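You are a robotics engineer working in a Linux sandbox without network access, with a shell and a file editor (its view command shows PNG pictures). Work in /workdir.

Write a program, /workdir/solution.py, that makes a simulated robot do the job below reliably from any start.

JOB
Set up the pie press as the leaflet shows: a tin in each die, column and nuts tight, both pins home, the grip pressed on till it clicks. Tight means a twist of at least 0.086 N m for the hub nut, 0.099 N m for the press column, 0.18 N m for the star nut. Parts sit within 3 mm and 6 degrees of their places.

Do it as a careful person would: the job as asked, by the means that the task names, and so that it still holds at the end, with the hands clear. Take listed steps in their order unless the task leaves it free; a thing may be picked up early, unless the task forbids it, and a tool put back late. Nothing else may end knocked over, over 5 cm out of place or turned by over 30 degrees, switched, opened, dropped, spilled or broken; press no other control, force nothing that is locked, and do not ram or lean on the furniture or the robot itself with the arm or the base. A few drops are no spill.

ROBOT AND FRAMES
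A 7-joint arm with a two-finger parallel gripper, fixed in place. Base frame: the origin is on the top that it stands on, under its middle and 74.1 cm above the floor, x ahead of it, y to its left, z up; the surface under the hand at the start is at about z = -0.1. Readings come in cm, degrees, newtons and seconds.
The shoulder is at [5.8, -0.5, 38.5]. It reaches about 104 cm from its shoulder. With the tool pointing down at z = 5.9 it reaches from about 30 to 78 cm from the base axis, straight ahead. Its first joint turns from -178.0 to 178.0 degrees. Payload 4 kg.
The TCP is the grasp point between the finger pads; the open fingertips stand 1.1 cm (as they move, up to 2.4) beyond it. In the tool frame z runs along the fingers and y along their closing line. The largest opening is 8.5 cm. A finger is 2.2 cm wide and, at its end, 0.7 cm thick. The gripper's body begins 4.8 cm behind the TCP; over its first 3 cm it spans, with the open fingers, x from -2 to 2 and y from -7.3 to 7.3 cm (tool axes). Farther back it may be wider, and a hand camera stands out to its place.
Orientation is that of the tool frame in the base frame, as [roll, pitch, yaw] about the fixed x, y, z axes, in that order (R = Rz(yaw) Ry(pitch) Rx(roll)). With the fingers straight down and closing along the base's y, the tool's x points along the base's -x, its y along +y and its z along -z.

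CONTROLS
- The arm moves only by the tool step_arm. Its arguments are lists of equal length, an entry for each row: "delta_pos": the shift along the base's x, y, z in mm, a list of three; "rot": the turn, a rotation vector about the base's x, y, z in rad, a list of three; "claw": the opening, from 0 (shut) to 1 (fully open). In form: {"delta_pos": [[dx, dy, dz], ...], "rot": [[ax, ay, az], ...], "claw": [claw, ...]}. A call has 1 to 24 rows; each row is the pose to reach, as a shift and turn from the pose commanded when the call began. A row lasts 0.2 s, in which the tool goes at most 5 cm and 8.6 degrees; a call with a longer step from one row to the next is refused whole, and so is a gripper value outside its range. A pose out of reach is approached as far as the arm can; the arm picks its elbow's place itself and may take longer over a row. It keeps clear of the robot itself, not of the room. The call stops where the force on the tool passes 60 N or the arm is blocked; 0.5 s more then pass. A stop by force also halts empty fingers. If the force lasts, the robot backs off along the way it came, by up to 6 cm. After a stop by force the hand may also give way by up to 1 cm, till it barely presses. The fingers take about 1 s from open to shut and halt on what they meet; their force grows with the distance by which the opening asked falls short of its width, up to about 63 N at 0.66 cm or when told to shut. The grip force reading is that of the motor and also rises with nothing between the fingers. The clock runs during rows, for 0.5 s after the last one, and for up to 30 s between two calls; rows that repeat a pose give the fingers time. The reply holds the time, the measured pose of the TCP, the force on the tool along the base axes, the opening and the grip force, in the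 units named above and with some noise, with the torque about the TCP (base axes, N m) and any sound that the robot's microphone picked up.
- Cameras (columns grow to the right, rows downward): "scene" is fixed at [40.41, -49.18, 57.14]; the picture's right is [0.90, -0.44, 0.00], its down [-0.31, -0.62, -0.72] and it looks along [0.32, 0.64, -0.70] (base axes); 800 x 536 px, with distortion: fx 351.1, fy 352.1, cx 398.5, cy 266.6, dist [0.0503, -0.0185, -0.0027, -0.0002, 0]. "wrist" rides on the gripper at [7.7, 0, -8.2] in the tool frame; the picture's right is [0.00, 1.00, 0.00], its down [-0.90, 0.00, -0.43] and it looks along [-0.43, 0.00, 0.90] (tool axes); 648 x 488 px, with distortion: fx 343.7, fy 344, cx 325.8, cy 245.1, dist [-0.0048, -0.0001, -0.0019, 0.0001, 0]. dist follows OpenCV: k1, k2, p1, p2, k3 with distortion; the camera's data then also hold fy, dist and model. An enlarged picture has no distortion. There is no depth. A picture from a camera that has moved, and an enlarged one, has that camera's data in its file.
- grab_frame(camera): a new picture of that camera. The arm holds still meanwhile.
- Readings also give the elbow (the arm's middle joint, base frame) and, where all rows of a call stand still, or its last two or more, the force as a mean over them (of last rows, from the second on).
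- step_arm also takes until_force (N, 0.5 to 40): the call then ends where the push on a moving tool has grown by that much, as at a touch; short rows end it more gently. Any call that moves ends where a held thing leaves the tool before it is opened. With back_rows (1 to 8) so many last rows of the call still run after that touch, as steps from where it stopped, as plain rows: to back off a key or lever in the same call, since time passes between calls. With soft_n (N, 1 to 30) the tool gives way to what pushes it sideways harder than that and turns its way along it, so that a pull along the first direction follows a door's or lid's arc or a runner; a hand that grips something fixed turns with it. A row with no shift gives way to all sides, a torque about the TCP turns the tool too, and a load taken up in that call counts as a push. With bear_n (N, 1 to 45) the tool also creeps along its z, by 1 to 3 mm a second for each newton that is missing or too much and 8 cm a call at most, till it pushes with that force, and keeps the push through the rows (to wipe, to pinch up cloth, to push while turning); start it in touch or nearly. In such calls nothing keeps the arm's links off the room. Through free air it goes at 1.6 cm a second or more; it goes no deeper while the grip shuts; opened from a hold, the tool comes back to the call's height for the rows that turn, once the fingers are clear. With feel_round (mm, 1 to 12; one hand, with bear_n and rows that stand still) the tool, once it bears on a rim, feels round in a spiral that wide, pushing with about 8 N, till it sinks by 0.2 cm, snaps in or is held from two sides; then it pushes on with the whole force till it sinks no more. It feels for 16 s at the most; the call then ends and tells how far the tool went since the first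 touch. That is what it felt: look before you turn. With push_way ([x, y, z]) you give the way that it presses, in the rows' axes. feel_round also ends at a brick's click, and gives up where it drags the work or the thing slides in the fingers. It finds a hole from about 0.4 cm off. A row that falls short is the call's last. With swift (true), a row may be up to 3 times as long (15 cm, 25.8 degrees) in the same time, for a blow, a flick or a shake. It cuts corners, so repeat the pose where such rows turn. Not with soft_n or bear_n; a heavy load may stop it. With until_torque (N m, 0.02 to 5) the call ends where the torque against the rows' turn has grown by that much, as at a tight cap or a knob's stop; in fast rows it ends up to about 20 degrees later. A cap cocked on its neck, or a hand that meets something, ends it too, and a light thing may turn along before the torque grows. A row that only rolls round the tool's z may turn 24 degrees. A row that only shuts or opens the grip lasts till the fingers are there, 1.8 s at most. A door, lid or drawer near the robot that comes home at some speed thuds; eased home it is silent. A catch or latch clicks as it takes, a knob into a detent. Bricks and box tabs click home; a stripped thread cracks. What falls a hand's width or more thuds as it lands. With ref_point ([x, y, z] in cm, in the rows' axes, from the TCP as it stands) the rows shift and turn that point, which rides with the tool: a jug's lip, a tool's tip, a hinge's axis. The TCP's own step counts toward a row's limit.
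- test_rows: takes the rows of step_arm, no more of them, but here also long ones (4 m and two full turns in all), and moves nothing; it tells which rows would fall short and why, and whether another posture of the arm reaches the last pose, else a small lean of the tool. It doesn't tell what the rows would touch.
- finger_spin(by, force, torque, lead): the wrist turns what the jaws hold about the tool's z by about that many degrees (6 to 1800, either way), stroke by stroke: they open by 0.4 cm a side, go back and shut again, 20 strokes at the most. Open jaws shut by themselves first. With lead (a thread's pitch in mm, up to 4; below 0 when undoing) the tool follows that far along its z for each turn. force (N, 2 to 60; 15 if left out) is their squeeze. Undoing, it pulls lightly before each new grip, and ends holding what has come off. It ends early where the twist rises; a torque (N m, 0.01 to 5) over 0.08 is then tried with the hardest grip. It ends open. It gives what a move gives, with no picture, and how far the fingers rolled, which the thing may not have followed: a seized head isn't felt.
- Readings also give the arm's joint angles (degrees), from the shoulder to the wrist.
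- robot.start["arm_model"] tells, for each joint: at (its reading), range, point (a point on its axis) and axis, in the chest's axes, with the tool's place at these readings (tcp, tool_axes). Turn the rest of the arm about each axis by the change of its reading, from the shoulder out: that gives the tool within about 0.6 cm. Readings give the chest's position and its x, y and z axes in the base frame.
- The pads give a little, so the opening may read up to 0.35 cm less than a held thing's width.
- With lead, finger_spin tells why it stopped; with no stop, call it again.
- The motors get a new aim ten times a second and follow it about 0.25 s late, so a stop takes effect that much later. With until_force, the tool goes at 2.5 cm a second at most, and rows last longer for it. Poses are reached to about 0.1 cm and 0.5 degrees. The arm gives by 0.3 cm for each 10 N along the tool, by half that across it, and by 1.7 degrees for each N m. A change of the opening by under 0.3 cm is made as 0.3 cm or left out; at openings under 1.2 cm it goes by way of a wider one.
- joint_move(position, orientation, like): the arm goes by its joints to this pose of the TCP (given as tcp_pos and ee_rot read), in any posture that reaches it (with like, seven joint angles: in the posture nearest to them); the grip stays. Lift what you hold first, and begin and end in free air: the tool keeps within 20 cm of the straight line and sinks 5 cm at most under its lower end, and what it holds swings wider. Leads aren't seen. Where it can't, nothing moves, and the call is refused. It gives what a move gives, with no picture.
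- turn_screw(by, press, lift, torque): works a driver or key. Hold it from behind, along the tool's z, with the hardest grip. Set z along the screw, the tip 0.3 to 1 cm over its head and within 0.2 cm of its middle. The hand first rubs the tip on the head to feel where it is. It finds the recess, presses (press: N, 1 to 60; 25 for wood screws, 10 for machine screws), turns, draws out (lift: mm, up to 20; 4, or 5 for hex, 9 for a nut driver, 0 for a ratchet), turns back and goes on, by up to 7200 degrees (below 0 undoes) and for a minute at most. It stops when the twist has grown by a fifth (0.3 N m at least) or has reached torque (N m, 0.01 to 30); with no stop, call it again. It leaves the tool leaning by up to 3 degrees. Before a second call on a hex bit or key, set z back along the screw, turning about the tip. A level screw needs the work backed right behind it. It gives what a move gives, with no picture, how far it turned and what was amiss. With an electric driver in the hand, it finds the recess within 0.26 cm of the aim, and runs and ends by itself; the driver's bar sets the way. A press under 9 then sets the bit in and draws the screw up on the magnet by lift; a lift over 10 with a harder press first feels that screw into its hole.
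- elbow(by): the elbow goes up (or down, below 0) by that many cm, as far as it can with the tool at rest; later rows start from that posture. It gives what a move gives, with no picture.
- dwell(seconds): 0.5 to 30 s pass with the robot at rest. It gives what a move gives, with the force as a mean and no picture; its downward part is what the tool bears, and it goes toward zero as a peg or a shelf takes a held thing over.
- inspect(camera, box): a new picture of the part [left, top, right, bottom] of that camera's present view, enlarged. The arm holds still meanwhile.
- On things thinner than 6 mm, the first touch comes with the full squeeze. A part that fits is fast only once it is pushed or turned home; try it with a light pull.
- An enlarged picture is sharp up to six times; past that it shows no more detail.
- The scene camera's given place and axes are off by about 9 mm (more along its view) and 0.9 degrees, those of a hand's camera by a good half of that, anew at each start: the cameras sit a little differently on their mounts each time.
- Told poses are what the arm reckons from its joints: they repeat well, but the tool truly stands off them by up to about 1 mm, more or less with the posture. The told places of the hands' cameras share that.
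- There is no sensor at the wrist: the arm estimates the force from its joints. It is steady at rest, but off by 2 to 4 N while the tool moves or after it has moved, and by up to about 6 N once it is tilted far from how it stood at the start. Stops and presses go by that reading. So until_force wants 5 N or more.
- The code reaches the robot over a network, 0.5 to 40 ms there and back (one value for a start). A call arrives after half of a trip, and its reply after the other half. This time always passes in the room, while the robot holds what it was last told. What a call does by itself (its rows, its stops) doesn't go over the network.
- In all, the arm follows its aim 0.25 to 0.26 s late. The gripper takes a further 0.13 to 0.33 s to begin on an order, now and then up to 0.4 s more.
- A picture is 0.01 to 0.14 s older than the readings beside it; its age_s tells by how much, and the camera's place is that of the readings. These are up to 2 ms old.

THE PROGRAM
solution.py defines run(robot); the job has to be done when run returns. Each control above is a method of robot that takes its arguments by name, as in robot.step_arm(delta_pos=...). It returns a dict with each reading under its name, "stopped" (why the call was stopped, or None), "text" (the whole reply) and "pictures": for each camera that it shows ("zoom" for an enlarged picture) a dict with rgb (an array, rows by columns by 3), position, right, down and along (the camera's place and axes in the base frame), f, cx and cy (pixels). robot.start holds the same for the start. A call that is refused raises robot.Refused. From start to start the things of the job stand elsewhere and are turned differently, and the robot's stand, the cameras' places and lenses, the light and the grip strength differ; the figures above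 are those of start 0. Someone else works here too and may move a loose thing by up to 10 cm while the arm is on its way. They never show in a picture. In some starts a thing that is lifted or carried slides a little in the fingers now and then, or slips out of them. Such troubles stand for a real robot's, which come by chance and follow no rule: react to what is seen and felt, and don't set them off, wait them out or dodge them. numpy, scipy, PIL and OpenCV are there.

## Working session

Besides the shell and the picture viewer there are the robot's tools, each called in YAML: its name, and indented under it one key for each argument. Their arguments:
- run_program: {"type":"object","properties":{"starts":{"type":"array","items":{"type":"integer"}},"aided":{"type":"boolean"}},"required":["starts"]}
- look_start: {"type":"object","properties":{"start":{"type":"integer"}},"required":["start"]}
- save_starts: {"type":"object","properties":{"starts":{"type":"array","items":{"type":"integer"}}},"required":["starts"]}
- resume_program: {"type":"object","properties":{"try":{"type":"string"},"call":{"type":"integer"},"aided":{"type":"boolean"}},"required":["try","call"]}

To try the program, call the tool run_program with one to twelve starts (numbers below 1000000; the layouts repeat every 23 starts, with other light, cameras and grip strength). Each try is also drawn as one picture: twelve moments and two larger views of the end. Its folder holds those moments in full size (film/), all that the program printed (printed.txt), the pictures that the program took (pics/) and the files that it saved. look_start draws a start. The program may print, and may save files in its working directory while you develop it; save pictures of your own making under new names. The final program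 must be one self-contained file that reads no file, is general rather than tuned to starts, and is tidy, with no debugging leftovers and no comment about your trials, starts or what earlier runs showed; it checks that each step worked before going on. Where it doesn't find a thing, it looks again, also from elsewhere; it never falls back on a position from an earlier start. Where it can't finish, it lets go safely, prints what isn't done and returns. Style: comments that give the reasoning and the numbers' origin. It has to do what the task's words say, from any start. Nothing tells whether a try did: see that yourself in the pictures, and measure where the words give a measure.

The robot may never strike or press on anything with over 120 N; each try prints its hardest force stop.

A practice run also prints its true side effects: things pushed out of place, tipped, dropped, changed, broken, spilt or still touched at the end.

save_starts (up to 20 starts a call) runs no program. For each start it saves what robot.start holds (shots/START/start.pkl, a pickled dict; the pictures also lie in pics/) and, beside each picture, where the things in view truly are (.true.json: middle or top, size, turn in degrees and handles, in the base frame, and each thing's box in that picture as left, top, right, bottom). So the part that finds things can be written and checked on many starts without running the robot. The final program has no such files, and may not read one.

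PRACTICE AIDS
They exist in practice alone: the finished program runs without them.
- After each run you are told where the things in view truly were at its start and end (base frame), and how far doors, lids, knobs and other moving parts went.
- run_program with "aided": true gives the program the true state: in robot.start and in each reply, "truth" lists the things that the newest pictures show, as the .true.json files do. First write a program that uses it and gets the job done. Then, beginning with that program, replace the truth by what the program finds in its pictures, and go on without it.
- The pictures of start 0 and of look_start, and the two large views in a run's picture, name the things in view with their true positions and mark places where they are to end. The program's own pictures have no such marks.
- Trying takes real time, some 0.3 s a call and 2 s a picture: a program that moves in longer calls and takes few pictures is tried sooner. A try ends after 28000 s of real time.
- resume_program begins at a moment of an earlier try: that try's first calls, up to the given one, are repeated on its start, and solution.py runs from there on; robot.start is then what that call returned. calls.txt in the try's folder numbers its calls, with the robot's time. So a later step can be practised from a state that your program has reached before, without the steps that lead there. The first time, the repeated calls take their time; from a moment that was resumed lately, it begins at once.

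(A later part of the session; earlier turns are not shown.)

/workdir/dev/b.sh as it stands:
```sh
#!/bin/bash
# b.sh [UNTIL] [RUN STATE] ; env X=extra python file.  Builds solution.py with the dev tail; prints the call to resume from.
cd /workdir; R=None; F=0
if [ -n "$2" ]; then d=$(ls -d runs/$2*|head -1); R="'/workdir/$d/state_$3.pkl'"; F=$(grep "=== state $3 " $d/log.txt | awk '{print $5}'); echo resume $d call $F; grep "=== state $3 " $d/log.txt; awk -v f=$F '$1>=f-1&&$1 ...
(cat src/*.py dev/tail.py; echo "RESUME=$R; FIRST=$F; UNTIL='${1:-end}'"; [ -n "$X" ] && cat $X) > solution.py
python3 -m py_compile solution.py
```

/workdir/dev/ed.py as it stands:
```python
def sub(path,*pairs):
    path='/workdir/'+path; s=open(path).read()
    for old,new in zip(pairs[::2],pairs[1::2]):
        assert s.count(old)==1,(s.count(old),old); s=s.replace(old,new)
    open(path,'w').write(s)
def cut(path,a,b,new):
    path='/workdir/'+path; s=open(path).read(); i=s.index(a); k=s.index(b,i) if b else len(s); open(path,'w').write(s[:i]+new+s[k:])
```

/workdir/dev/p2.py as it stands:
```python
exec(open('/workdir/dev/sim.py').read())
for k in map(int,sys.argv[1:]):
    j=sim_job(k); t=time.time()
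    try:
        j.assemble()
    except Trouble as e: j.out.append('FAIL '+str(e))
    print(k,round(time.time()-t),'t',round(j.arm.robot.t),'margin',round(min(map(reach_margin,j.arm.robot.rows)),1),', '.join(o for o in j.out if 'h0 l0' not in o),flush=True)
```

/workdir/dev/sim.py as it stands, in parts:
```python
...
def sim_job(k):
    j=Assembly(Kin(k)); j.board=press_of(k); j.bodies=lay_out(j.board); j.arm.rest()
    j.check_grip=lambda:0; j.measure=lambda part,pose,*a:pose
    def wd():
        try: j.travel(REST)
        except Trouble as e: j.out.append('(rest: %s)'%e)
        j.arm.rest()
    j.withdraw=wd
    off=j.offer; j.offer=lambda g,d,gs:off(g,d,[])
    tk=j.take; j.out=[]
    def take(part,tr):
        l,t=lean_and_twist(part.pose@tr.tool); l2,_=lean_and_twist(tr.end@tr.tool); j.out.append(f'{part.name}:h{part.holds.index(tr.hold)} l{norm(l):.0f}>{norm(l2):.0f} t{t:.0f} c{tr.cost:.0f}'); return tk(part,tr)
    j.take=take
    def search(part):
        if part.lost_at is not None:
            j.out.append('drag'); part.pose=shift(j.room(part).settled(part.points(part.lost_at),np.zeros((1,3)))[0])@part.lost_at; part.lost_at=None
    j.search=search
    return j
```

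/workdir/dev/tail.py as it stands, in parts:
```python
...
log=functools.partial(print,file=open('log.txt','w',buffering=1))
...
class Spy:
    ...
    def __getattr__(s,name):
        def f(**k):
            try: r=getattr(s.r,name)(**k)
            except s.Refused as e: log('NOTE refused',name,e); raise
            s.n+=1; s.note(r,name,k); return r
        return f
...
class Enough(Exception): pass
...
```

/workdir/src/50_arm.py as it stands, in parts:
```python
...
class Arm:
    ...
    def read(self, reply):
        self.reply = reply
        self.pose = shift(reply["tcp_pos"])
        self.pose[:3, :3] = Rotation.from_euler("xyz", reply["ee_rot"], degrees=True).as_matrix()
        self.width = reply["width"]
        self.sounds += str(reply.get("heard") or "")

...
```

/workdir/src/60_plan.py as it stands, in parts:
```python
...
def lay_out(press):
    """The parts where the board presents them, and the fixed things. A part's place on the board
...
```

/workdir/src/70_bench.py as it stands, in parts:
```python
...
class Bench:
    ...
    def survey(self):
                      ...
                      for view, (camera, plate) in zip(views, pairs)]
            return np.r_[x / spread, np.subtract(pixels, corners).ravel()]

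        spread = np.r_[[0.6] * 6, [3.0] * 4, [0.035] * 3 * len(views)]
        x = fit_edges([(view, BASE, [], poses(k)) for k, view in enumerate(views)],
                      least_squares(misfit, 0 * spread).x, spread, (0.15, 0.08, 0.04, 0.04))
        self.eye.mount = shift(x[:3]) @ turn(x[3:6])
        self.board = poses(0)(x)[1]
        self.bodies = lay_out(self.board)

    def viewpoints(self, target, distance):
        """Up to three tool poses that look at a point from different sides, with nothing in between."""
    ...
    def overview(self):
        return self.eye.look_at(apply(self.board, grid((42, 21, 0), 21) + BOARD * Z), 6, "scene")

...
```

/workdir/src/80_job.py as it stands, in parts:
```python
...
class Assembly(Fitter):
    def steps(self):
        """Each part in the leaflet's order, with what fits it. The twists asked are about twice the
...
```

```bash
cd /workdir && cat > tmp/e.py <<'E'
exec(open('/workdir/dev/ed.py').read())
sub('src/70_bench.py','''        self.bodies = lay_out(self.board)
''','''        self.bodies = lay_out(self.board)
        self.before = self.overview()
''')
sub('dev/sim.py',"j.check_grip=lambda:0;","j.check_grip=j.overview=lambda:0;")
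E
python3 tmp/e.py; cat > dev/drop.py <<'E'
# practice only: opens the fingers early in the first carry of chosen parts, to exercise the recovery
FIRSTS=globals().get('FIRSTS',[0,0,0,6,14,14]); BUDGET=globals().get('BUDGET',5400)
def prepare(j):
    rng=np.random.default_rng(int(abs(j.board[0,3])*1e4)); names=[n for n,_ in j.steps()]; first=rng.choice(FIRSTS)
    todo={n for n in names[first:] if n[:3] not in('die','tin') or rng.uniform()<.4}; log('DROPS',first,sorted(todo))
    bring=j.bring; spy=j.arm.robot; armed=[0]
    def b(pose):
        if j.held.name in todo: todo.remove(j.held.name); armed[0]=1
        return bring(pose)
    j.bring=b; step=spy.__getattr__('step_arm')
    def step_arm(delta_pos,rot,claw,**o):
        if time.time()-T0>BUDGET: raise Enough()
        if not armed[0]: return step(delta_pos=delta_pos,rot=rot,claw=claw,**o)
        armed[0]=0; k=int(min(rng.triangular(0,3,13),max(0,len(claw)-6))); n=min(len(claw),k+4); log('NOTE injected drop',j.held.name,'row',k)
        step(delta_pos=delta_pos[:n],rot=rot[:n],claw=claw[:k]+[min(1,(j.hold.width+.6)/8.5)]*(n-k))
        r=step(delta_pos=[[0,0,0]],rot=[[0,0,0]],claw=claw[:1]); r['stopped']='the held thing left the tool'; return r
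    spy.step_arm=step_arm
E
python3 dev/p2.py 1 2 5 8 2>&1 | cut -c1-700;  X=dev/drop.py dev/b.sh
```

```text
1 26 t 590 margin 1.5 turntable:h0 l55>55 t-2 c13, die 1:h0 l10>10 t106 c3, die 2:h0 l20>20 t3 c5, die 3:h0 l35>35 t-3 c11, die 4:h0 l55>55 t-0 c17, star nut:h0 l5>5 t40 c2
2 24 t 584 margin 1.7 turntable:h0 l55>55 t-3 c14, die 1:h0 l10>10 t125 c3, die 2:h0 l25>25 t3 c6, die 3:h0 l40>40 t-4 c13, die 4:h0 l60>60 t-1 c19
5 24 t 583 margin 2.3 turntable:h0 l55>55 t-5 c13, die 1:h0 l10>10 t123 c3, die 2:h0 l25>25 t0 c6, die 3:h0 l35>35 t4 c13, die 4:h0 l60>60 t-3 c18
8 26 t 594 margin 1.5 turntable:h0 l55>55 t-3 c12, die 1:h0 l10>10 t105 c3, die 2:h0 l20>20 t2 c5, die 3:h0 l35>35 t6 c11, die 4:h0 l55>55 t-1 c16, star nut:h0 l5>5 t38 c2
```

```bash
cd /workdir; (nohup sh -c 'python3 dev/p3.py 2 4 > tmp/p3_2.txt 2>&1; python3 dev/p3.py 5 4 > tmp/p3_5.txt 2>&1' >/dev/null 2>&1 &)
```

```text
(no output)
```

run_program:
  starts: [136,137,138,139,140,141,142,143,144,145,146,147]
  aided: true

```text
start 136: the program crashed; ended at 704 s after 253 calls; force stops 0; side effects: none; picture: runs/028_start136/film.png
truly, at the start (base frame, cm): thrust washer middle [74.5, -15.7, 2.0], turned 138.0 degrees; turntable middle [84.9, -27.2, 3.6], turned 138.0 degrees; index pin middle [63.0, 17.0, 3.4], turned 138.0 degrees; pie die middle [101.9, -18.3, 2.4], turned 138.0 degrees; pie tin middle [44.5, 34.6, 2.2], turned 138.0 degrees; pie die middle [95.2, -12.2, 2.4], turned 138.0 degrees; pie tin middle [51.2, 28.5, 2.2], turned 138.0 degrees; pie die middle [88.6, -6.2, 2.4], turned 138.0 degrees; pie tin middle [57.8, 22.5, 2.2], turned 138.0 degrees; pie die middle [79.5, -8.7, 2.4], turned 138.0 degrees; pie tin middle [38.8, 28.3, 2.2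], turned 138.0 degrees; column sleeve middle [39.5, 6.0, 4.1], turned 138.0 degrees; press punch middle [33.1, 22.0, 5.9], turned 138.0 degrees; press head middle [36.3, 13.7, 4.3], turned 138.0 degrees; press lever middle [52.4, 8.4, 2.6], turned 138.0 degrees; pivot pin middle [46.6, 22.5, 2.7], turned 28.0 degrees
truly, at the end (base frame, cm): turntable middle [64.6, -1.3, 4.9], turned 138.0 degrees; index pin middle [64.3, 5.7, 4.0], turned 138.0 degrees; pie die middle [101.9, -18.3, 2.4], turned 138.0 degrees; pie tin middle [44.5, 34.6, 2.2], turned 138.0 degrees; pie die middle [86.0, -7.3, 2.4], turned 123.0 degrees; pie tin middle [51.2, 28.5, 2.2], turned 138.0 degrees; pie die middle [68.6, -4.9, 4.5], turned 101.0 degrees; pie tin middle [57.8, 22.5, 2.2], turned 138.0 degrees; pie die middle [61.0, -5.3, 4.6], turned 45.0 degrees; pie tin middle [38.8, 28.3, 2.2], turned 138.0 degrees; column sleeve middle [56.6, -10.0, 6.7], turned 133.0 degrees; press punch middle [33.1, 22.0, 5.9], turned 138.0 degrees; press head middle [36.3, 13.7, 4.3], turned 138.0 degrees; press lever middle [52.4, 8.4, 2.6], turned 138.0 degrees; pivot pin middle [46.6, 22.4, 2.6], turned 49.0 degrees; hub nut middle [64.6, -1.3, 7.6], turned 149.0 degrees
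Setback at the die 3: the die 3 is not in the fingers.
Traceback (most recent call last):
  File "solution.py", line 2069, in run
    try: _run(robot)
         ~~~~^^^^^^^
  File "solution.py", line 1914, in run
    job.assemble()
    ~~~~~~~~~~~~^^
  File "solution.py", line 1696, in assemble
    self.take_stock(part)
    ~~~~~~~~~~~~~~~^^^^^^
  File "solution.py", line 1713, in take_stock
    hints = self.changed_spots()
  File "solution.py", line 1970, in <lambda>
    f=getattr(cls,name); setattr(cls,name,lambda s,*a,**k:g(lambda:f(s,*a,**k),s,*a,**k))
                                                          ~^^^^^^^^^^^^^^^^^^^^^^^^^^^^^
  File "solution.py", line 1987, in _
    h=f(); v=VIEW[0]; n=dump(v,'scene',[([Loop(1.5,np.eye(4))],shift(p)) for p in h]); pickle.dump((np.uint8(s.before.image),np.uint8(v.image)),open(f'pair{n}.pkl','wb'))
                        ~~~~^^^^^^^^^^^^^^^^^^^^^^^^^^^^^^^^^^^^^^^^^^^^^^^^^^^^^^^^^
  File "solution.py", line 1932, in dump
    for (sh,P,oth),col in zip(items,[(255,0,255),(0,255,0),(0,255,255)]*9):
        ^^^^^^^^^^
ValueError: not enough values to unpack (expected 3, got 2)

start 137: the program crashed; ended at 88 s after 50 calls; force stops 0; side effects: none; picture: runs/028_start137/film.png
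truly, at the start (base frame, cm): thrust washer middle [70.2, -20.2, 1.7], turned 134.0 degrees; turntable middle [80.0, -32.3, 3.3], turned 134.0 degrees; index pin middle [60.6, 13.1, 3.0], turned 134.0 degrees; pie die middle [97.4, -24.4, 2.1], turned 134.0 degrees; pie tin middle [43.1, 31.6, 1.8], turned 134.0 degrees; pie die middle [91.1, -18.0, 2.1], turned 134.0 degrees; pie tin middle [49.4, 25.2, 1.8], turned 134.0 degrees; pie die middle [84.8, -11.5, 2.1], turned 134.0 degrees; pie tin middle [55.7, 18.8, 1.8], turned 134.0 degrees; pie die middle [75.6, -13.6, 2.1], turned 134.0 degrees; pie tin middle [37.0, 25.7, 1.8], turned 134.0 degrees; column sleeve middle [36.5, 3.4, 3.8], turned 134.0 degrees; press punch middle [31.0, 19.7, 5.6], turned 134.0 degrees; press head middle [33.7, 11.2, 3.9], turned 134.0 degrees; press lever middle [49.5, 5.0, 2.2], turned 134.0 degrees; pivot pin middle [44.5, 19.5, 2.3], turned 25.0 degrees
truly, at the end (base frame, cm): thrust washer middle [70.2, -20.2, 1.7], turned 134.0 degrees; turntable middle [80.0, -32.3, 3.3], turned 134.0 degrees; index pin middle [60.6, 13.1, 3.0], turned 134.0 degrees; pie die middle [97.4, -24.4, 2.1], turned 134.0 degrees; pie tin middle [43.1, 31.6, 1.8], turned 134.0 degrees; pie die middle [91.1, -18.0, 2.1], turned 134.0 degrees; pie tin middle [49.4, 25.2, 1.8], turned 134.0 degrees; pie die middle [84.8, -11.5, 2.1], turned 134.0 degrees; pie tin middle [55.7, 18.8, 1.8], turned 134.0 degrees; pie die middle [75.6, -13.6, 2.1], turned 134.0 degrees; pie tin middle [37.0, 25.7, 1.8], turned 134.0 degrees; column sleeve middle [36.5, 3.4, 3.8], turned 134.0 degrees; press punch middle [31.0, 19.7, 5.6], turned 134.0 degrees; press head middle [33.7, 11.2, 3.9], turned 134.0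 degrees; press lever middle [49.5, 5.0, 2.2], turned 134.0 degrees; pivot pin middle [44.5, 19.4, 2.3], turned 43.0 degrees
Setback at the column: the column does not show in the fingers.
Traceback (most recent call last):
  File "solution.py", line 2069, in run
    try: _run(robot)
         ~~~~^^^^^^^
  File "solution.py", line 1914, in run
    job.assemble()
    ~~~~~~~~~~~~^^
  File "solution.py", line 1696, in assemble
    self.take_stock(part)
    ~~~~~~~~~~~~~~~^^^^^^
  File "solution.py", line 1713, in take_stock
    hints = self.changed_spots()
  File "solution.py", line 1970, in <lambda>
    f=getattr(cls,name); setattr(cls,name,lambda s,*a,**k:g(lambda:f(s,*a,**k),s,*a,**k))
                                                          ~^^^^^^^^^^^^^^^^^^^^^^^^^^^^^
  File "solution.py", line 1987, in _
    h=f(); v=VIEW[0]; n=dump(v,'scene',[([Loop(1.5,np.eye(4))],shift(p)) for p in h]); pickle.dump((np.uint8(s.before.image),np.uint8(v.image)),open(f'pair{n}.pkl','wb'))
                        ~~~~^^^^^^^^^^^^^^^^^^^^^^^^^^^^^^^^^^^^^^^^^^^^^^^^^^^^^^^^^
  File "solution.py", line 1932, in dump
    for (sh,P,oth),col in zip(items,[(255,0,255),(0,255,0),(0,255,255)]*9):
        ^^^^^^^^^^
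ValueError: not enough values to unpack (expected 3, got 2)

start 138: the program crashed; ended at 599 s after 192 calls; force stops 0; side effects: none; picture: runs/028_start138/film.png
truly, at the start (base frame, cm): thrust washer middle [70.9, -26.1, 2.3], turned 130.0 degrees; turntable middle [79.7, -38.9, 3.9], turned 130.0 degrees; index pin middle [63.8, 7.9, 3.7], turned 130.0 degrees; pie die middle [97.7, -32.2, 2.7], turned 130.0 degrees; pie tin middle [47.7, 27.7, 2.5], turned 130.0 degrees; pie die middle [91.9, -25.4, 2.7], turned 130.0 degrees; pie tin middle [53.5, 20.8, 2.5], turned 130.0 degrees; pie die middle [86.1, -18.5, 2.7], turned 130.0 degrees; pie tin middle [59.4, 13.9, 2.5], turned 130.0 degrees; pie die middle [76.7, -19.8, 2.7], turned 130.0 degrees; pie tin middle [41.2, 22.2, 2.5], turned 130.0 degrees; column sleeve middle [39.0, 0.0, 4.5], turned 130.0 degrees; press punch middle [34.8, 16.7, 6.2], turned 130.0 degrees; press head middle [36.9, 8.0, 4.6], turned 130.0 degrees; press lever middle [52.2, 0.6, 2.9], turned 130.0 degrees; pivot pin middle [48.3, 15.4, 3.0], turned 20.0 degrees
truly, at the end (base frame, cm): turntable middle [63.0, -10.6, 5.2], turned 130.0 degrees; index pin middle [63.6, -3.6, 4.2], turned 130.0 degrees; pie die middle [97.7, -32.2, 2.7], turned 130.0 degrees; pie tin middle [47.7, 27.7, 2.5], turned 130.0 degrees; pie die middle [91.9, -25.4, 2.7], turned 130.0 degrees; pie tin middle [53.5, 20.8, 2.5], turned 130.0 degrees; pie die middle [86.1, -18.5, 2.7], turned 130.0 degrees; pie tin middle [59.4, 13.9, 2.5], turned 130.0 degrees; pie die middle [79.2, -27.7, 2.7], turned 129.0 degrees; pie tin middle [41.2, 22.2, 2.5], turned 130.0 degrees; column sleeve middle [53.9, -18.2, 7.1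], turned 111.0 degrees; press punch middle [34.8, 16.7, 6.2], turned 130.0 degrees; press head middle [36.9, 8.0, 4.6], turned 130.0 degrees; press lever middle [52.2, 0.7, 2.9], turned 130.0 degrees; pivot pin middle [48.2, 15.4, 3.0], turned 41.0 degrees; hub nut middle [63.0, -10.5, 8.0], turned 151.0 degrees
Traceback (most recent call last):
  File "solution.py", line 2069, in run
    try: _run(robot)
         ~~~~^^^^^^^
  File "solution.py", line 1914, in run
    job.assemble()
    ~~~~~~~~~~~~^^
  File "solution.py", line 1700, in assemble
    fits[part.name](part)
    ~~~~~~~~~~~~~~~^^^^^^
  File "solution.py", line 1758, in put
    goal = self.offer(self.pick(part, self.press @ seat, drop), depth - drop, guides)
                      ~~~~~~~~~^^^^^^^^^^^^^^^^^^^^^^^^^^^^^^^
  File "solution.py", line 1489, in pick
    self.search(part)
    ~~~~~~~~~~~^^^^^^
  File "solution.py", line 1970, in <lambda>
    f=getattr(cls,name); setattr(cls,name,lambda s,*a,**k:g(lambda:f(s,*a,**k),s,*a,**k))
                                                          ~^^^^^^^^^^^^^^^^^^^^^^^^^^^^^
  File "solution.py", line 1998, in _
    log('SEARCH',part.name,'call',s.arm.robot.n,'lost',rel(s,part,part.lost_at)); f(); log(' FOUND',part.name,rel(s,part,part.pose),truth(part,part.pose))
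                                                                                  ~^^
  File "solution.py", line 1970, in <lambda>
    f=getattr(cls,name); setattr(cls,name,lambda s,*a,**k:g(lambda:f(s,*a,**k),s,*a,**k))
                                                                   ~^^^^^^^^^^
  File "solution.py", line 1443, in search
    hints = self.changed_spots() if hints is None else hints
            ~~~~~~~~~~~~~~~~~~^^
  File "solution.py", line 1970, in <lambda>
    f=getattr(cls,name); setattr(cls,name,lambda s,*a,**k:g(lambda:f(s,*a,**k),s,*a,**k))
                                                          ~^^^^^^^^^^^^^^^^^^^^^^^^^^^^^
  File "solution.py", line 1987, in _
    h=f(); v=VIEW[0]; n=dump(v,'scene',[([Loop(1.5,np.eye(4))],shift(p)) for p in h]); pickle.dump((np.uint8(s.before.image),np.uint8(v.image)),open(f'pair{n}.pkl','wb'))
                        ~~~~^^^^^^^^^^^^^^^^^^^^^^^^^^^^^^^^^^^^^^^^^^^^^^^^^^^^^^^^^
  File "solution.py", line 1932, in dump
    for (sh,P,oth),col in zip(items,[(255,0,255),(0,255,0),(0,255,255)]*9):
        ^^^^^^^^^^
ValueError: not enough values to unpack (expected 3, got 2)

start 139: the program crashed; ended at 71 s after 46 calls; force stops 0; side effects: none; picture: runs/028_start139/film.png
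truly, at the start (base frame, cm): thrust washer middle [73.1, -12.1, 1.6], turned 142.0 degrees; turntable middle [84.4, -22.8, 3.2], turned 142.0 degrees; index pin middle [59.2, 19.7, 3.0], turned 142.0 degrees; pie die middle [100.6, -12.6, 2.0], turned 142.0 degrees; pie tin middle [39.5, 35.9, 1.8], turned 142.0 degrees; pie die middle [93.5, -7.1, 2.0], turned 142.0 degrees; pie tin middle [46.6, 30.3, 1.8], turned 142.0 degrees; pie die middle [86.4, -1.5, 2.0], turned 142.0 degrees; pie tin middle [53.6, 24.8, 1.8], turned 142.0 degrees; pie die middle [77.5, -4.7, 2.0], turned 142.0 degrees; pie tin middle [34.2, 29.2, 1.8], turned 142.0 degrees; column sleeve middle [36.6, 7.0, 3.7], turned 142.0 degrees; press punch middle [29.0, 22.5, 5.5], turned 142.0 degrees; press head middle [32.8, 14.4, 3.9], turned 142.0 degrees; press lever middle [49.3, 10.3, 2.2], turned 142.0 degrees; pivot pin middle [42.5, 24.0, 2.3], turned 32.0 degrees
truly, at the end (base frame, cm): thrust washer middle [73.1, -12.1, 1.6], turned 142.0 degrees; turntable middle [84.4, -22.8, 3.2], turned 142.0 degrees; index pin middle [59.2, 19.7, 3.0], turned 142.0 degrees; pie die middle [100.6, -12.6, 2.0], turned 142.0 degrees; pie tin middle [39.5, 35.9, 1.8], turned 142.0 degrees; pie die middle [93.5, -7.1, 2.0], turned 142.0 degrees; pie tin middle [46.6, 30.3, 1.8], turned 142.0 degrees; pie die middle [86.4, -1.5, 2.0], turned 142.0 degrees; pie tin middle [53.6, 24.8, 1.8], turned 142.0 degrees; pie die middle [77.5, -4.7, 2.0], turned 142.0 degrees; pie tin middle [34.2, 29.2, 1.8], turned 142.0 degrees; column sleeve middle [36.6, 7.0, 3.7], turned 142.0 degrees; press punch middle [29.0, 22.5, 5.5], turned 142.0 degrees; press head middle [32.8, 14.4, 3.9], turned 142.0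 degrees; press lever middle [49.3, 10.3, 2.2], turned 142.0 degrees; pivot pin middle [42.5, 24.0, 2.3], turned 37.0 degrees
Setback at the column: the column is not in the fingers.
Traceback (most recent call last):
  File "solution.py", line 2069, in run
    try: _run(robot)
         ~~~~^^^^^^^
  File "solution.py", line 1914, in run
    job.assemble()
    ~~~~~~~~~~~~^^
  File "solution.py", line 1696, in assemble
    self.take_stock(part)
    ~~~~~~~~~~~~~~~^^^^^^
  File "solution.py", line 1713, in take_stock
    hints = self.changed_spots()
  File "solution.py", line 1970, in <lambda>
    f=getattr(cls,name); setattr(cls,name,lambda s,*a,**k:g(lambda:f(s,*a,**k),s,*a,**k))
                                                          ~^^^^^^^^^^^^^^^^^^^^^^^^^^^^^
  File "solution.py", line 1987, in _
    h=f(); v=VIEW[0]; n=dump(v,'scene',[([Loop(1.5,np.eye(4))],shift(p)) for p in h]); pickle.dump((np.uint8(s.before.image),np.uint8(v.image)),open(f'pair{n}.pkl','wb'))
                        ~~~~^^^^^^^^^^^^^^^^^^^^^^^^^^^^^^^^^^^^^^^^^^^^^^^^^^^^^^^^^
  File "solution.py", line 1932, in dump
    for (sh,P,oth),col in zip(items,[(255,0,255),(0,255,0),(0,255,255)]*9):
        ^^^^^^^^^^
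ValueError: not enough values to unpack (expected 3, got 2)

start 140: the program crashed; ended at 72 s after 46 calls; force stops 0; side effects: none; picture: runs/028_start140/film.png
truly, at the start (base frame, cm): thrust washer middle [74.5, -13.3, 2.0], turned 140.0 degrees; turntable middle [85.4, -24.3, 3.6], turned 140.0 degrees; index pin middle [61.6, 18.9, 3.3], turned 140.0 degrees; pie die middle [102.0, -14.7, 2.4], turned 140.0 degrees; pie tin middle [42.3, 35.6, 2.1], turned 140.0 degrees; pie die middle [95.0, -8.9, 2.4], turned 140.0 degrees; pie tin middle [49.2, 29.8, 2.1], turned 140.0 degrees; pie die middle [88.1, -3.2, 2.4], turned 140.0 degrees; pie tin middle [56.1, 24.1, 2.1], turned 140.0 degrees; pie die middle [79.2, -6.1, 2.4], turned 140.0 degrees; pie tin middle [36.9, 29.1, 2.1], turned 140.0 degrees; column sleeve middle [38.6, 6.9, 4.1], turned 140.0 degrees; press punch middle [31.4, 22.5, 5.8], turned 140.0 degrees; press head middle [35.1, 14.4, 4.2], turned 140.0 degrees; press lever middle [51.4, 9.8, 2.5], turned 140.0 degrees; pivot pin middle [45.0, 23.6, 2.6], turned 30.0 degrees
truly, at the end (base frame, cm): thrust washer middle [74.5, -13.3, 2.0], turned 140.0 degrees; turntable middle [85.4, -24.3, 3.6], turned 140.0 degrees; index pin middle [61.6, 18.9, 3.3], turned 140.0 degrees; pie die middle [102.0, -14.7, 2.4], turned 140.0 degrees; pie tin middle [42.3, 35.6, 2.1], turned 140.0 degrees; pie die middle [95.0, -8.9, 2.4], turned 140.0 degrees; pie tin middle [49.2, 29.8, 2.1], turned 140.0 degrees; pie die middle [88.1, -3.2, 2.4], turned 140.0 degrees; pie tin middle [56.1, 24.1, 2.1], turned 140.0 degrees; pie die middle [79.2, -6.1, 2.4], turned 140.0 degrees; pie tin middle [36.9, 29.1, 2.1],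 turned 140.0 degrees; column sleeve middle [38.6, 6.9, 4.1], turned 140.0 degrees; press punch middle [31.4, 22.5, 5.8], turned 140.0 degrees; press head middle [35.1, 14.4, 4.2], turned 140.0 degrees; press lever middle [51.4, 9.8, 2.5], turned 140.0 degrees; pivot pin middle [45.0, 23.6, 2.6], turned 36.0 degrees
Setback at the column: the column is not in the fingers.
Traceback (most recent call last):
  File "solution.py", line 2069, in run
    try: _run(robot)
         ~~~~^^^^^^^
  File "solution.py", line 1914, in run
    job.assemble()
    ~~~~~~~~~~~~^^
  File "solution.py", line 1696, in assemble
    self.take_stock(part)
    ~~~~~~~~~~~~~~~^^^^^^
  File "solution.py", line 1713, in take_stock
    hints = self.changed_spots()
  File "solution.py", line 1970, in <lambda>
    f=getattr(cls,name); setattr(cls,name,lambda s,*a,**k:g(lambda:f(s,*a,**k),s,*a,**k))
                                                          ~^^^^^^^^^^^^^^^^^^^^^^^^^^^^^
  File "solution.py", line 1987, in _
    h=f(); v=VIEW[0]; n=dump(v,'scene',[([Loop(1.5,np.eye(4))],shift(p)) for p in h]); pickle.dump((np.uint8(s.before.image),np.uint8(v.image)),open(f'pair{n}.pkl','wb'))
                        ~~~~^^^^^^^^^^^^^^^^^^^^^^^^^^^^^^^^^^^^^^^^^^^^^^^^^^^^^^^^^
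  File "solution.py", line 1932, in dump
    for (sh,P,oth),col in zip(items,[(255,0,255),(0,255,0),(0,255,255)]*9):
        ^^^^^^^^^^
ValueError: not enough values to unpack (expected 3, got 2)

start 141: the program crashed; ended at 939 s after 397 calls; force stops 0; side effects: none; picture: runs/028_start141/film.png
truly, at the start (base frame, cm): thrust washer middle [69.5, -23.3, 1.5], turned 131.0 degrees; turntable middle [78.6, -35.9, 3.1], turned 131.0 degrees; index pin middle [61.9, 10.6, 2.8], turned 131.0 degrees; pie die middle [96.4, -29.0, 1.9], turned 131.0 degrees; pie tin middle [45.6, 30.1, 1.6], turned 131.0 degrees; pie die middle [90.5, -22.2, 1.9], turned 131.0 degrees; pie tin middle [51.5, 23.3, 1.6], turned 131.0 degrees; pie die middle [84.6, -15.5, 1.9], turned 131.0 degrees; pie tin middle [57.4, 16.6, 1.6], turned 131.0 degrees; pie die middle [75.3, -16.9, 1.9], turned 131.0 degrees; pie tin middle [39.2, 24.5, 1.6], turned 131.0 degrees; column sleeve middle [37.3, 2.4, 3.6], turned 131.0 degrees; press punch middle [32.7, 19.0, 5.3], turned 131.0 degrees; press head middle [35.0, 10.3, 3.7], turned 131.0 degrees; press lever middle [50.4, 3.2, 2.0], turned 131.0 degrees; pivot pin middle [46.3, 17.9, 2.1], turned 21.0 degrees
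truly, at the end (base frame, cm): turntable middle [61.4, -7.9, 4.3], turned 131.0 degrees; index pin middle [61.9, -0.8, 3.3], turned 131.0 degrees; pie die middle [57.9, -3.8, 4.0], turned 131.0 degrees; pie tin middle [65.5, -4.3, 5.0], turned 104.0 degrees; pie die middle [65.4, -4.3, 4.0], turned 62.0 degrees; pie tin middle [65.0, -11.8, 5.0], turned 81.0 degrees; pie die middle [65.0, -11.9, 4.0], turned 92.0 degrees; pie tin middle [57.4, -11.4, 5.0], turned 93.0 degrees; pie die middle [57.4, -11.4, 4.0], turned 71.0 degrees; pie tin middle [57.8, -3.7, 5.0], turned 74.0 degrees; column sleeve middle [52.5, -15.6, 6.2], turned 116.0 degrees; press punch middle [34.9, 5.3, 3.3], turned 122.0 degrees; press head middle [35.0, 10.3, 3.7], turned 131.0 degrees; press lever middle [50.4, 3.2, 2.0], turned 131.0 degrees; pivot pin middle [46.2, 17.8, 2.1], turned 42.0 degrees; hub nut middle [61.4, -7.8, 7.1], turned 151.0 degrees
Setback at the punch: the punch is not in the fingers.
Traceback (most recent call last):
  File "solution.py", line 2069, in run
    try: _run(robot)
         ~~~~^^^^^^^
  File "solution.py", line 1914, in run
    job.assemble()
    ~~~~~~~~~~~~^^
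  File "solution.py", line 1696, in assemble
    self.take_stock(part)
    ~~~~~~~~~~~~~~~^^^^^^
  File "solution.py", line 1713, in take_stock
    hints = self.changed_spots()
  File "solution.py", line 1970, in <lambda>
    f=getattr(cls,name); setattr(cls,name,lambda s,*a,**k:g(lambda:f(s,*a,**k),s,*a,**k))
                                                          ~^^^^^^^^^^^^^^^^^^^^^^^^^^^^^
  File "solution.py", line 1987, in _
    h=f(); v=VIEW[0]; n=dump(v,'scene',[([Loop(1.5,np.eye(4))],shift(p)) for p in h]); pickle.dump((np.uint8(s.before.image),np.uint8(v.image)),open(f'pair{n}.pkl','wb'))
                        ~~~~^^^^^^^^^^^^^^^^^^^^^^^^^^^^^^^^^^^^^^^^^^^^^^^^^^^^^^^^^
  File "solution.py", line 1932, in dump
    for (sh,P,oth),col in zip(items,[(255,0,255),(0,255,0),(0,255,255)]*9):
        ^^^^^^^^^^
ValueError: not enough values to unpack (expected 3, got 2)

start 142: the program crashed; ended at 90 s after 50 calls; force stops 0; side effects: none; picture: runs/028_start142/film.png
truly, at the start (base frame, cm): thrust washer middle [74.6, -15.8, 2.3], turned 137.0 degrees; turntable middle [84.8, -27.5, 3.9], turned 137.0 degrees; index pin middle [63.6, 17.1, 3.6], turned 137.0 degrees; pie die middle [101.9, -18.8, 2.7], turned 137.0 degrees; pie tin middle [45.4, 34.9, 2.4], turned 137.0 degrees; pie die middle [95.3, -12.7, 2.7], turned 137.0 degrees; pie tin middle [51.9, 28.7, 2.4], turned 137.0 degrees; pie die middle [88.8, -6.5, 2.7], turned 137.0 degrees; pie tin middle [58.5, 22.6, 2.4], turned 137.0 degrees; pie die middle [79.6, -8.9, 2.7], turned 137.0 degrees; pie tin middle [39.5, 28.7, 2.4], turned 137.0 degrees; column sleeve middle [39.9, 6.4, 4.4], turned 137.0 degrees; press punch middle [33.7, 22.5, 6.2], turned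 137.0 degrees; press head middle [36.8, 14.1, 4.5], turned 137.0 degrees; press lever middle [52.9, 8.6, 2.8], turned 137.0 degrees; pivot pin middle [47.3, 22.8, 2.9], turned 27.0 degrees
truly, at the end (base frame, cm): thrust washer middle [74.6, -15.8, 2.3], turned 137.0 degrees; turntable middle [84.8, -27.5, 3.9], turned 137.0 degrees; index pin middle [63.6, 17.1, 3.6], turned 137.0 degrees; pie die middle [101.9, -18.8, 2.7], turned 137.0 degrees; pie tin middle [45.4, 34.9, 2.4], turned 137.0 degrees; pie die middle [95.3, -12.7, 2.7], turned 137.0 degrees; pie tin middle [51.9, 28.7, 2.4], turned 137.0 degrees; pie die middle [88.8, -6.5, 2.7], turned 137.0 degrees; pie tin middle [58.5, 22.6, 2.4], turned 137.0 degrees; pie die middle [79.6, -8.9, 2.7], turned 137.0 degrees; pie tin middle [39.5, 28.7, 2.4], turned 137.0 degrees; column sleeve middle [39.9, 6.4, 4.4], turned 137.0 degrees; press punch middle [33.7, 22.5, 6.2], turned 137.0 degrees; press head middle [36.8, 14.1, 4.5], turned 137.0 degrees; press lever middle [52.9, 8.6, 2.8], turned 137.0 degrees; pivot pin middle [47.3, 22.8, 2.9], turned 42.0 degrees
Setback at the column: the column does not show in the fingers.
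Traceback (most recent call last):
  File "solution.py", line 2069, in run
    try: _run(robot)
         ~~~~^^^^^^^
  File "solution.py", line 1914, in run
    job.assemble()
    ~~~~~~~~~~~~^^
  File "solution.py", line 1696, in assemble
    self.take_stock(part)
    ~~~~~~~~~~~~~~~^^^^^^
  File "solution.py", line 1713, in take_stock
    hints = self.changed_spots()
  File "solution.py", line 1970, in <lambda>
    f=getattr(cls,name); setattr(cls,name,lambda s,*a,**k:g(lambda:f(s,*a,**k),s,*a,**k))
                                                          ~^^^^^^^^^^^^^^^^^^^^^^^^^^^^^
  File "solution.py", line 1987, in _
    h=f(); v=VIEW[0]; n=dump(v,'scene',[([Loop(1.5,np.eye(4))],shift(p)) for p in h]); pickle.dump((np.uint8(s.before.image),np.uint8(v.image)),open(f'pair{n}.pkl','wb'))
                        ~~~~^^^^^^^^^^^^^^^^^^^^^^^^^^^^^^^^^^^^^^^^^^^^^^^^^^^^^^^^^
  File "solution.py", line 1932, in dump
    for (sh,P,oth),col in zip(items,[(255,0,255),(0,255,0),(0,255,255)]*9):
        ^^^^^^^^^^
ValueError: not enough values to unpack (expected 3, got 2)

start 143: the program crashed; ended at 920 s after 406 calls; force stops 0; side effects: none; picture: runs/028_start143/film.png
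truly, at the start (base frame, cm): thrust washer middle [74.2, -10.5, 1.7], turned 140.0 degrees; turntable middle [85.1, -21.6, 3.3], turned 140.0 degrees; index pin middle [61.3, 21.7, 3.1], turned 140.0 degrees; pie die middle [101.6, -11.9, 2.1], turned 140.0 degrees; pie tin middle [42.1, 38.4, 1.9], turned 140.0 degrees; pie die middle [94.7, -6.2, 2.1], turned 140.0 degrees; pie tin middle [49.0, 32.7, 1.9], turned 140.0 degrees; pie die middle [87.8, -0.4, 2.1], turned 140.0 degrees; pie tin middle [55.9, 26.9, 1.9], turned 140.0 degrees; pie die middle [78.8, -3.3, 2.1], turned 140.0 degrees; pie tin middle [36.6, 31.9, 1.9], turned 140.0 degrees; column sleeve middle [38.3, 9.7, 3.8], turned 140.0 degrees; press punch middle [31.2, 25.4, 5.6], turned 140.0 degrees; press head middle [34.8, 17.2, 4.0], turned 140.0 degrees; press lever middle [51.1, 12.6, 2.3], turned 140.0 degrees; pivot pin middle [44.7, 26.5, 2.4], turned 30.0 degrees
truly, at the end (base frame, cm): turntable middle [63.7, 3.5, 4.6], turned 140.0 degrees; index pin middle [63.0, 10.4, 3.5], turned 141.0 degrees; pie die middle [59.6, 6.9, 4.3], turned 142.0 degrees; pie tin middle [67.1, 7.6, 5.2], turned 112.0 degrees; pie die middle [67.2, 7.6, 4.3], turned 69.0 degrees; pie tin middle [67.8, 0.0, 5.3], turned 82.0 degrees; pie die middle [67.9, 0.0, 4.3], turned 100.0 degrees; pie tin middle [60.2, -0.6, 5.3], turned 90.0 degrees; pie die middle [60.3, -0.6, 4.3], turned 59.0 degrees; pie tin middle [59.5, 6.9, 5.2], turned 83.0 degrees; column sleeve middle [56.1, -5.6, 6.5], turned 148.0 degrees; press punch middle [29.7, 30.4, 1.8], turned -97.0 degrees; press head middle [35.2, 16.5, 4.0], turned 128.0 degrees; press lever middle [51.1, 12.6, 2.3], turned 140.0 degrees; pivot pin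 middle [44.6, 26.4, 2.3], turned 51.0 degrees; hub nut middle [63.7, 3.5, 7.3], turned 151.0 degrees
Setback at the punch: the punch is not in the fingers.
Traceback (most recent call last):
  File "solution.py", line 2069, in run
    try: _run(robot)
         ~~~~^^^^^^^
  File "solution.py", line 1914, in run
    job.assemble()
    ~~~~~~~~~~~~^^
  File "solution.py", line 1696, in assemble
    self.take_stock(part)
    ~~~~~~~~~~~~~~~^^^^^^
  File "solution.py", line 1713, in take_stock
    hints = self.changed_spots()
  File "solution.py", line 1970, in <lambda>
    f=getattr(cls,name); setattr(cls,name,lambda s,*a,**k:g(lambda:f(s,*a,**k),s,*a,**k))
                                                          ~^^^^^^^^^^^^^^^^^^^^^^^^^^^^^
  File "solution.py", line 1987, in _
    h=f(); v=VIEW[0]; n=dump(v,'scene',[([Loop(1.5,np.eye(4))],shift(p)) for p in h]); pickle.dump((np.uint8(s.before.image),np.uint8(v.image)),open(f'pair{n}.pkl','wb'))
                        ~~~~^^^^^^^^^^^^^^^^^^^^^^^^^^^^^^^^^^^^^^^^^^^^^^^^^^^^^^^^^
  File "solution.py", line 1932, in dump
    for (sh,P,oth),col in zip(items,[(255,0,255),(0,255,0),(0,255,255)]*9):
        ^^^^^^^^^^
ValueError: not enough values to unpack (expected 3, got 2)

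start 144: the program crashed; ended at 925 s after 403 calls; force stops 0; side effects: none; picture: runs/028_start144/film.png
truly, at the start (base frame, cm): thrust washer middle [74.0, -13.5, 1.6], turned 141.0 degrees; turntable middle [85.1, -24.4, 3.2], turned 141.0 degrees; index pin middle [60.8, 18.6, 2.9], turned 141.0 degrees; pie die middle [101.5, -14.6, 2.0], turned 141.0 degrees; pie tin middle [41.4, 35.1, 1.7], turned 141.0 degrees; pie die middle [94.6, -8.9, 2.0], turned 141.0 degrees; pie tin middle [48.4, 29.4, 1.7], turned 141.0 degrees; pie die middle [87.6, -3.2, 2.0], turned 141.0 degrees; pie tin middle [55.4, 23.7, 1.7], turned 141.0 degrees; pie die middle [78.6, -6.3, 2.0], turned 141.0 degrees; pie tin middle [36.0, 28.5, 1.7], turned 141.0 degrees; column sleeve middle [37.9, 6.3, 3.7], turned 141.0 degrees; press punch middle [30.7, 21.9, 5.4], turned 141.0 degrees; press head middle [34.4, 13.8, 3.8], turned 141.0 degrees; press lever middle [50.7, 9.4, 2.1], turned 141.0 degrees; pivot pin middle [44.2, 23.2, 2.2], turned 31.0 degrees
truly, at the end (base frame, cm): turntable middle [63.5, 0.4, 4.4], turned 138.0 degrees; index pin middle [63.1, 7.4, 3.4], turned 139.0 degrees; pie die middle [59.5, 4.0, 4.1], turned 140.0 degrees; pie tin middle [67.1, 4.4, 5.1], turned 110.0 degrees; pie die middle [67.1, 4.4, 4.1], turned 78.0 degrees; pie tin middle [67.6, -3.2, 5.1], turned 87.0 degrees; pie die middle [67.6, -3.2, 4.1], turned 98.0 degrees; pie tin middle [60.0, -3.8, 5.1], turned 97.0 degrees; pie die middle [59.9, -3.7, 4.1], turned 68.0 degrees; pie tin middle [59.5, 3.9, 5.1], turned 79.0 degrees; column sleeve middle [55.6, -8.5, 6.3], turned 121.0 degrees; press punch middle [37.3, 16.0, 7.8], turned 136.0 degrees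; press head middle [34.4, 13.8, 3.8], turned 141.0 degrees; press lever middle [50.7, 9.4, 2.1], turned 141.0 degrees; pivot pin middle [44.1, 23.1, 2.2], turned 52.0 degrees; hub nut middle [63.5, 0.4, 7.2], turned 159.0 degrees
Setback at the punch: the punch is not in the fingers.
Traceback (most recent call last):
  File "solution.py", line 2069, in run
    try: _run(robot)
         ~~~~^^^^^^^
  File "solution.py", line 1914, in run
    job.assemble()
    ~~~~~~~~~~~~^^
  File "solution.py", line 1696, in assemble
    self.take_stock(part)
    ~~~~~~~~~~~~~~~^^^^^^
  File "solution.py", line 1713, in take_stock
    hints = self.changed_spots()
  File "solution.py", line 1970, in <lambda>
    f=getattr(cls,name); setattr(cls,name,lambda s,*a,**k:g(lambda:f(s,*a,**k),s,*a,**k))
                                                          ~^^^^^^^^^^^^^^^^^^^^^^^^^^^^^
  File "solution.py", line 1987, in _
    h=f(); v=VIEW[0]; n=dump(v,'scene',[([Loop(1.5,np.eye(4))],shift(p)) for p in h]); pickle.dump((np.uint8(s.before.image),np.uint8(v.image)),open(f'pair{n}.pkl','wb'))
                        ~~~~^^^^^^^^^^^^^^^^^^^^^^^^^^^^^^^^^^^^^^^^^^^^^^^^^^^^^^^^^
  File "solution.py", line 1932, in dump
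    for (sh,P,oth),col in zip(items,[(255,0,255),(0,255,0),(0,255,255)]*9):
        ^^^^^^^^^^
ValueError: not enough values to unpack (expected 3, got 2)

start 145: the program crashed; ended at 769 s after 293 calls; force stops 0; side effects: none; picture: runs/028_start145/film.png
truly, at the start (base frame, cm): thrust washer middle [69.4, -24.5, 2.3], turned 131.0 degrees; turntable middle [78.5, -37.1, 3.9], turned 131.0 degrees; index pin middle [61.6, 9.3, 3.6], turned 131.0 degrees; pie die middle [96.3, -30.1, 2.7], turned 131.0 degrees; pie tin middle [45.1, 28.7, 2.4], turned 131.0 degrees; pie die middle [90.4, -23.3, 2.7], turned 131.0 degrees; pie tin middle [51.0, 22.0, 2.4], turned 131.0 degrees; pie die middle [84.4, -16.6, 2.7], turned 131.0 degrees; pie tin middle [57.0, 15.2, 2.4], turned 131.0 degrees; pie die middle [75.1, -18.1, 2.7], turned 131.0 degrees; pie tin middle [38.7, 23.1, 2.4], turned 131.0 degrees; column sleeve middle [37.0, 0.9, 4.4], turned 131.0 degrees; press punch middle [32.3, 17.5, 6.1], turned 131.0 degrees; press head middle [34.7, 8.9, 4.5], turned 131.0 degrees; press lever middle [50.1, 1.8, 2.8], turned 131.0 degrees; pivot pin middle [45.9, 16.5, 2.9], turned 22.0 degrees
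truly, at the end (base frame, cm): turntable middle [61.2, -9.1, 5.1], turned 131.0 degrees; index pin middle [61.6, -2.1, 4.1], turned 132.0 degrees; pie die middle [96.3, -30.1, 2.7], turned 131.0 degrees; pie tin middle [45.1, 28.7, 2.4], turned 131.0 degrees; pie die middle [65.3, -5.5, 4.8], turned 71.0 degrees; pie tin middle [51.0, 22.0, 2.4], turned 131.0 degrees; pie die middle [64.8, -13.2, 4.8], turned 92.0 degrees; pie tin middle [57.0, 15.2, 2.4], turned 131.0 degrees; pie die middle [57.1, -12.6, 4.8], turned 84.0 degrees; pie tin middle [38.7, 23.1, 2.4], turned 131.0 degrees; column sleeve middle [52.3, -16.9, 7.0], turned 123.0 degrees; press punch middle [32.3, 17.5, 6.1], turned 131.0 degrees; press head middle [34.7, 8.9, 4.5], turned 131.0 degrees; press lever middle [50.1, 1.8, 2.8], turned 131.0 degrees; pivot pin middle [45.8, 16.4, 2.9], turned 43.0 degrees; hub nut middle [61.2, -9.1, 7.9], turned 151.0 degrees
Setback at the die 4: the arm finds no way to another posture.
Traceback (most recent call last):
  File "solution.py", line 2069, in run
    try: _run(robot)
         ~~~~^^^^^^^
  File "solution.py", line 1914, in run
    job.assemble()
    ~~~~~~~~~~~~^^
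  File "solution.py", line 1696, in assemble
    self.take_stock(part)
    ~~~~~~~~~~~~~~~^^^^^^
  File "solution.py", line 1713, in take_stock
    hints = self.changed_spots()
  File "solution.py", line 1970, in <lambda>
    f=getattr(cls,name); setattr(cls,name,lambda s,*a,**k:g(lambda:f(s,*a,**k),s,*a,**k))
                                                          ~^^^^^^^^^^^^^^^^^^^^^^^^^^^^^
  File "solution.py", line 1987, in _
    h=f(); v=VIEW[0]; n=dump(v,'scene',[([Loop(1.5,np.eye(4))],shift(p)) for p in h]); pickle.dump((np.uint8(s.before.image),np.uint8(v.image)),open(f'pair{n}.pkl','wb'))
                        ~~~~^^^^^^^^^^^^^^^^^^^^^^^^^^^^^^^^^^^^^^^^^^^^^^^^^^^^^^^^^
  File "solution.py", line 1932, in dump
    for (sh,P,oth),col in zip(items,[(255,0,255),(0,255,0),(0,255,255)]*9):
        ^^^^^^^^^^
ValueError: not enough values to unpack (expected 3, got 2)

start 146: the program crashed; ended at 83 s after 46 calls; force stops 0; side effects: none; picture: runs/028_start146/film.png
truly, at the start (base frame, cm): thrust washer middle [71.5, -17.6, 2.3], turned 136.0 degrees; turntable middle [81.7, -29.4, 3.9], turned 136.0 degrees; index pin middle [60.8, 15.4, 3.6], turned 136.0 degrees; pie die middle [98.8, -20.9, 2.7], turned 136.0 degrees; pie tin middle [42.7, 33.4, 2.4], turned 136.0 degrees; pie die middle [92.3, -14.6, 2.7], turned 136.0 degrees; pie tin middle [49.2, 27.1, 2.4], turned 136.0 degrees; pie die middle [85.8, -8.4, 2.7], turned 136.0 degrees; pie tin middle [55.7, 20.9, 2.4], turned 136.0 degrees; pie die middle [76.6, -10.8, 2.7], turned 136.0 degrees; pie tin middle [36.8, 27.2, 2.4], turned 136.0 degrees; column sleeve middle [37.0, 4.9, 4.4], turned 136.0 degrees; press punch middle [31.0, 21.1, 6.2], turned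 136.0 degrees; press head middle [34.0, 12.7, 4.5], turned 136.0 degrees; press lever middle [50.0, 7.0, 2.8], turned 136.0 degrees; pivot pin middle [44.5, 21.2, 2.9], turned 26.0 degrees
truly, at the end (base frame, cm): thrust washer middle [71.5, -17.6, 2.3], turned 136.0 degrees; turntable middle [81.7, -29.4, 3.9], turned 136.0 degrees; index pin middle [60.8, 15.4, 3.6], turned 136.0 degrees; pie die middle [98.8, -20.9, 2.7], turned 136.0 degrees; pie tin middle [42.7, 33.4, 2.4], turned 136.0 degrees; pie die middle [92.3, -14.6, 2.7], turned 136.0 degrees; pie tin middle [49.2, 27.1, 2.4], turned 136.0 degrees; pie die middle [85.8, -8.4, 2.7], turned 136.0 degrees; pie tin middle [55.7, 20.9, 2.4], turned 136.0 degrees; pie die middle [76.6, -10.8, 2.7], turned 136.0 degrees; pie tin middle [36.8, 27.2, 2.4], turned 136.0 degrees; column sleeve middle [36.7, 5.1, 4.5], turned 135.0 degrees; press punch middle [31.0, 21.1, 6.2], turned 136.0 degrees; press head middle [34.0, 12.7, 4.5], turned 136.0 degrees; press lever middle [50.0, 7.0, 2.8], turned 136.0 degrees; pivot pin middle [44.5, 21.2, 2.9], turned 33.0 degrees
Setback at the column: the column is not in the fingers.
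Traceback (most recent call last):
  File "solution.py", line 2069, in run
    try: _run(robot)
         ~~~~^^^^^^^
  File "solution.py", line 1914, in run
    job.assemble()
    ~~~~~~~~~~~~^^
  File "solution.py", line 1696, in assemble
    self.take_stock(part)
    ~~~~~~~~~~~~~~~^^^^^^
  File "solution.py", line 1713, in take_stock
    hints = self.changed_spots()
  File "solution.py", line 1970, in <lambda>
    f=getattr(cls,name); setattr(cls,name,lambda s,*a,**k:g(lambda:f(s,*a,**k),s,*a,**k))
                                                          ~^^^^^^^^^^^^^^^^^^^^^^^^^^^^^
  File "solution.py", line 1987, in _
    h=f(); v=VIEW[0]; n=dump(v,'scene',[([Loop(1.5,np.eye(4))],shift(p)) for p in h]); pickle.dump((np.uint8(s.before.image),np.uint8(v.image)),open(f'pair{n}.pkl','wb'))
                        ~~~~^^^^^^^^^^^^^^^^^^^^^^^^^^^^^^^^^^^^^^^^^^^^^^^^^^^^^^^^^
  File "solution.py", line 1932, in dump
    for (sh,P,oth),col in zip(items,[(255,0,255),(0,255,0),(0,255,255)]*9):
        ^^^^^^^^^^
ValueError: not enough values to unpack (expected 3, got 2)

start 147: the program crashed; ended at 619 s after 210 calls; force stops 0; side effects: none; picture: runs/028_start147/film.png
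truly, at the start (base frame, cm): thrust washer middle [71.6, -15.8, 2.3], turned 138.0 degrees; turntable middle [82.1, -27.3, 3.9], turned 138.0 degrees; index pin middle [60.0, 16.9, 3.7], turned 138.0 degrees; pie die middle [99.0, -18.3, 2.7], turned 138.0 degrees; pie tin middle [41.3, 34.3, 2.5], turned 138.0 degrees; pie die middle [92.3, -12.2, 2.7], turned 138.0 degrees; pie tin middle [48.0, 28.3, 2.5], turned 138.0 degrees; pie die middle [85.6, -6.2, 2.7], turned 138.0 degrees; pie tin middle [54.7, 22.2, 2.5], turned 138.0 degrees; pie die middle [76.6, -8.8, 2.7], turned 138.0 degrees; pie tin middle [35.7, 28.0, 2.5], turned 138.0 degrees; column sleeve middle [36.5, 5.7, 4.5], turned 138.0 degrees; press punch middle [30.0, 21.6, 6.2], turned 138.0 degrees; press head middle [33.3, 13.3, 4.6], turned 138.0 degrees; press lever middle [49.4, 8.1, 2.9], turned 138.0 degrees; pivot pin middle [43.5, 22.2, 3.0], turned 28.0 degrees
truly, at the end (base frame, cm): turntable middle [61.6, -1.5, 5.2], turned 138.0 degrees; index pin middle [61.3, 5.5, 4.2], turned 139.0 degrees; pie die middle [99.0, -18.3, 2.7], turned 138.0 degrees; pie tin middle [41.3, 34.3, 2.5], turned 138.0 degrees; pie die middle [92.3, -12.2, 2.7], turned 138.0 degrees; pie tin middle [48.0, 28.3, 2.5], turned 138.0 degrees; pie die middle [85.6, -6.2, 2.7], turned 138.0 degrees; pie tin middle [54.7, 22.2, 2.5], turned 138.0 degrees; pie die middle [73.7, -8.1, 2.7], turned 125.0 degrees; pie tin middle [35.7, 28.0, 2.5], turned 138.0 degrees; column sleeve middle [53.7, -10.2, 7.1], turned 127.0 degrees; press punch middle [30.0, 21.6, 6.2], turned 138.0 degrees; press head middle [33.3, 13.3, 4.6], turned 138.0 degrees; press lever middle [49.4, 8.1, 2.9], turned 138.0 degrees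; pivot pin middle [43.5, 22.1, 3.0], turned 49.0 degrees; hub nut middle [61.6, -1.5, 8.0], turned 161.0 degrees
Setback at the die 1: the die 1 is not in the fingers.
Traceback (most recent call last):
  File "solution.py", line 2069, in run
    try: _run(robot)
         ~~~~^^^^^^^
  File "solution.py", line 1914, in run
    job.assemble()
    ~~~~~~~~~~~~^^
  File "solution.py", line 1696, in assemble
    self.take_stock(part)
    ~~~~~~~~~~~~~~~^^^^^^
  File "solution.py", line 1713, in take_stock
    hints = self.changed_spots()
  File "solution.py", line 1970, in <lambda>
    f=getattr(cls,name); setattr(cls,name,lambda s,*a,**k:g(lambda:f(s,*a,**k),s,*a,**k))
                                                          ~^^^^^^^^^^^^^^^^^^^^^^^^^^^^^
  File "solution.py", line 1987, in _
    h=f(); v=VIEW[0]; n=dump(v,'scene',[([Loop(1.5,np.eye(4))],shift(p)) for p in h]); pickle.dump((np.uint8(s.before.image),np.uint8(v.image)),open(f'pair{n}.pkl','wb'))
                        ~~~~^^^^^^^^^^^^^^^^^^^^^^^^^^^^^^^^^^^^^^^^^^^^^^^^^^^^^^^^^
  File "solution.py", line 1932, in dump
    for (sh,P,oth),col in zip(items,[(255,0,255),(0,255,0),(0,255,255)]*9):
        ^^^^^^^^^^
ValueError: not enough values to unpack (expected 3, got 2)
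```

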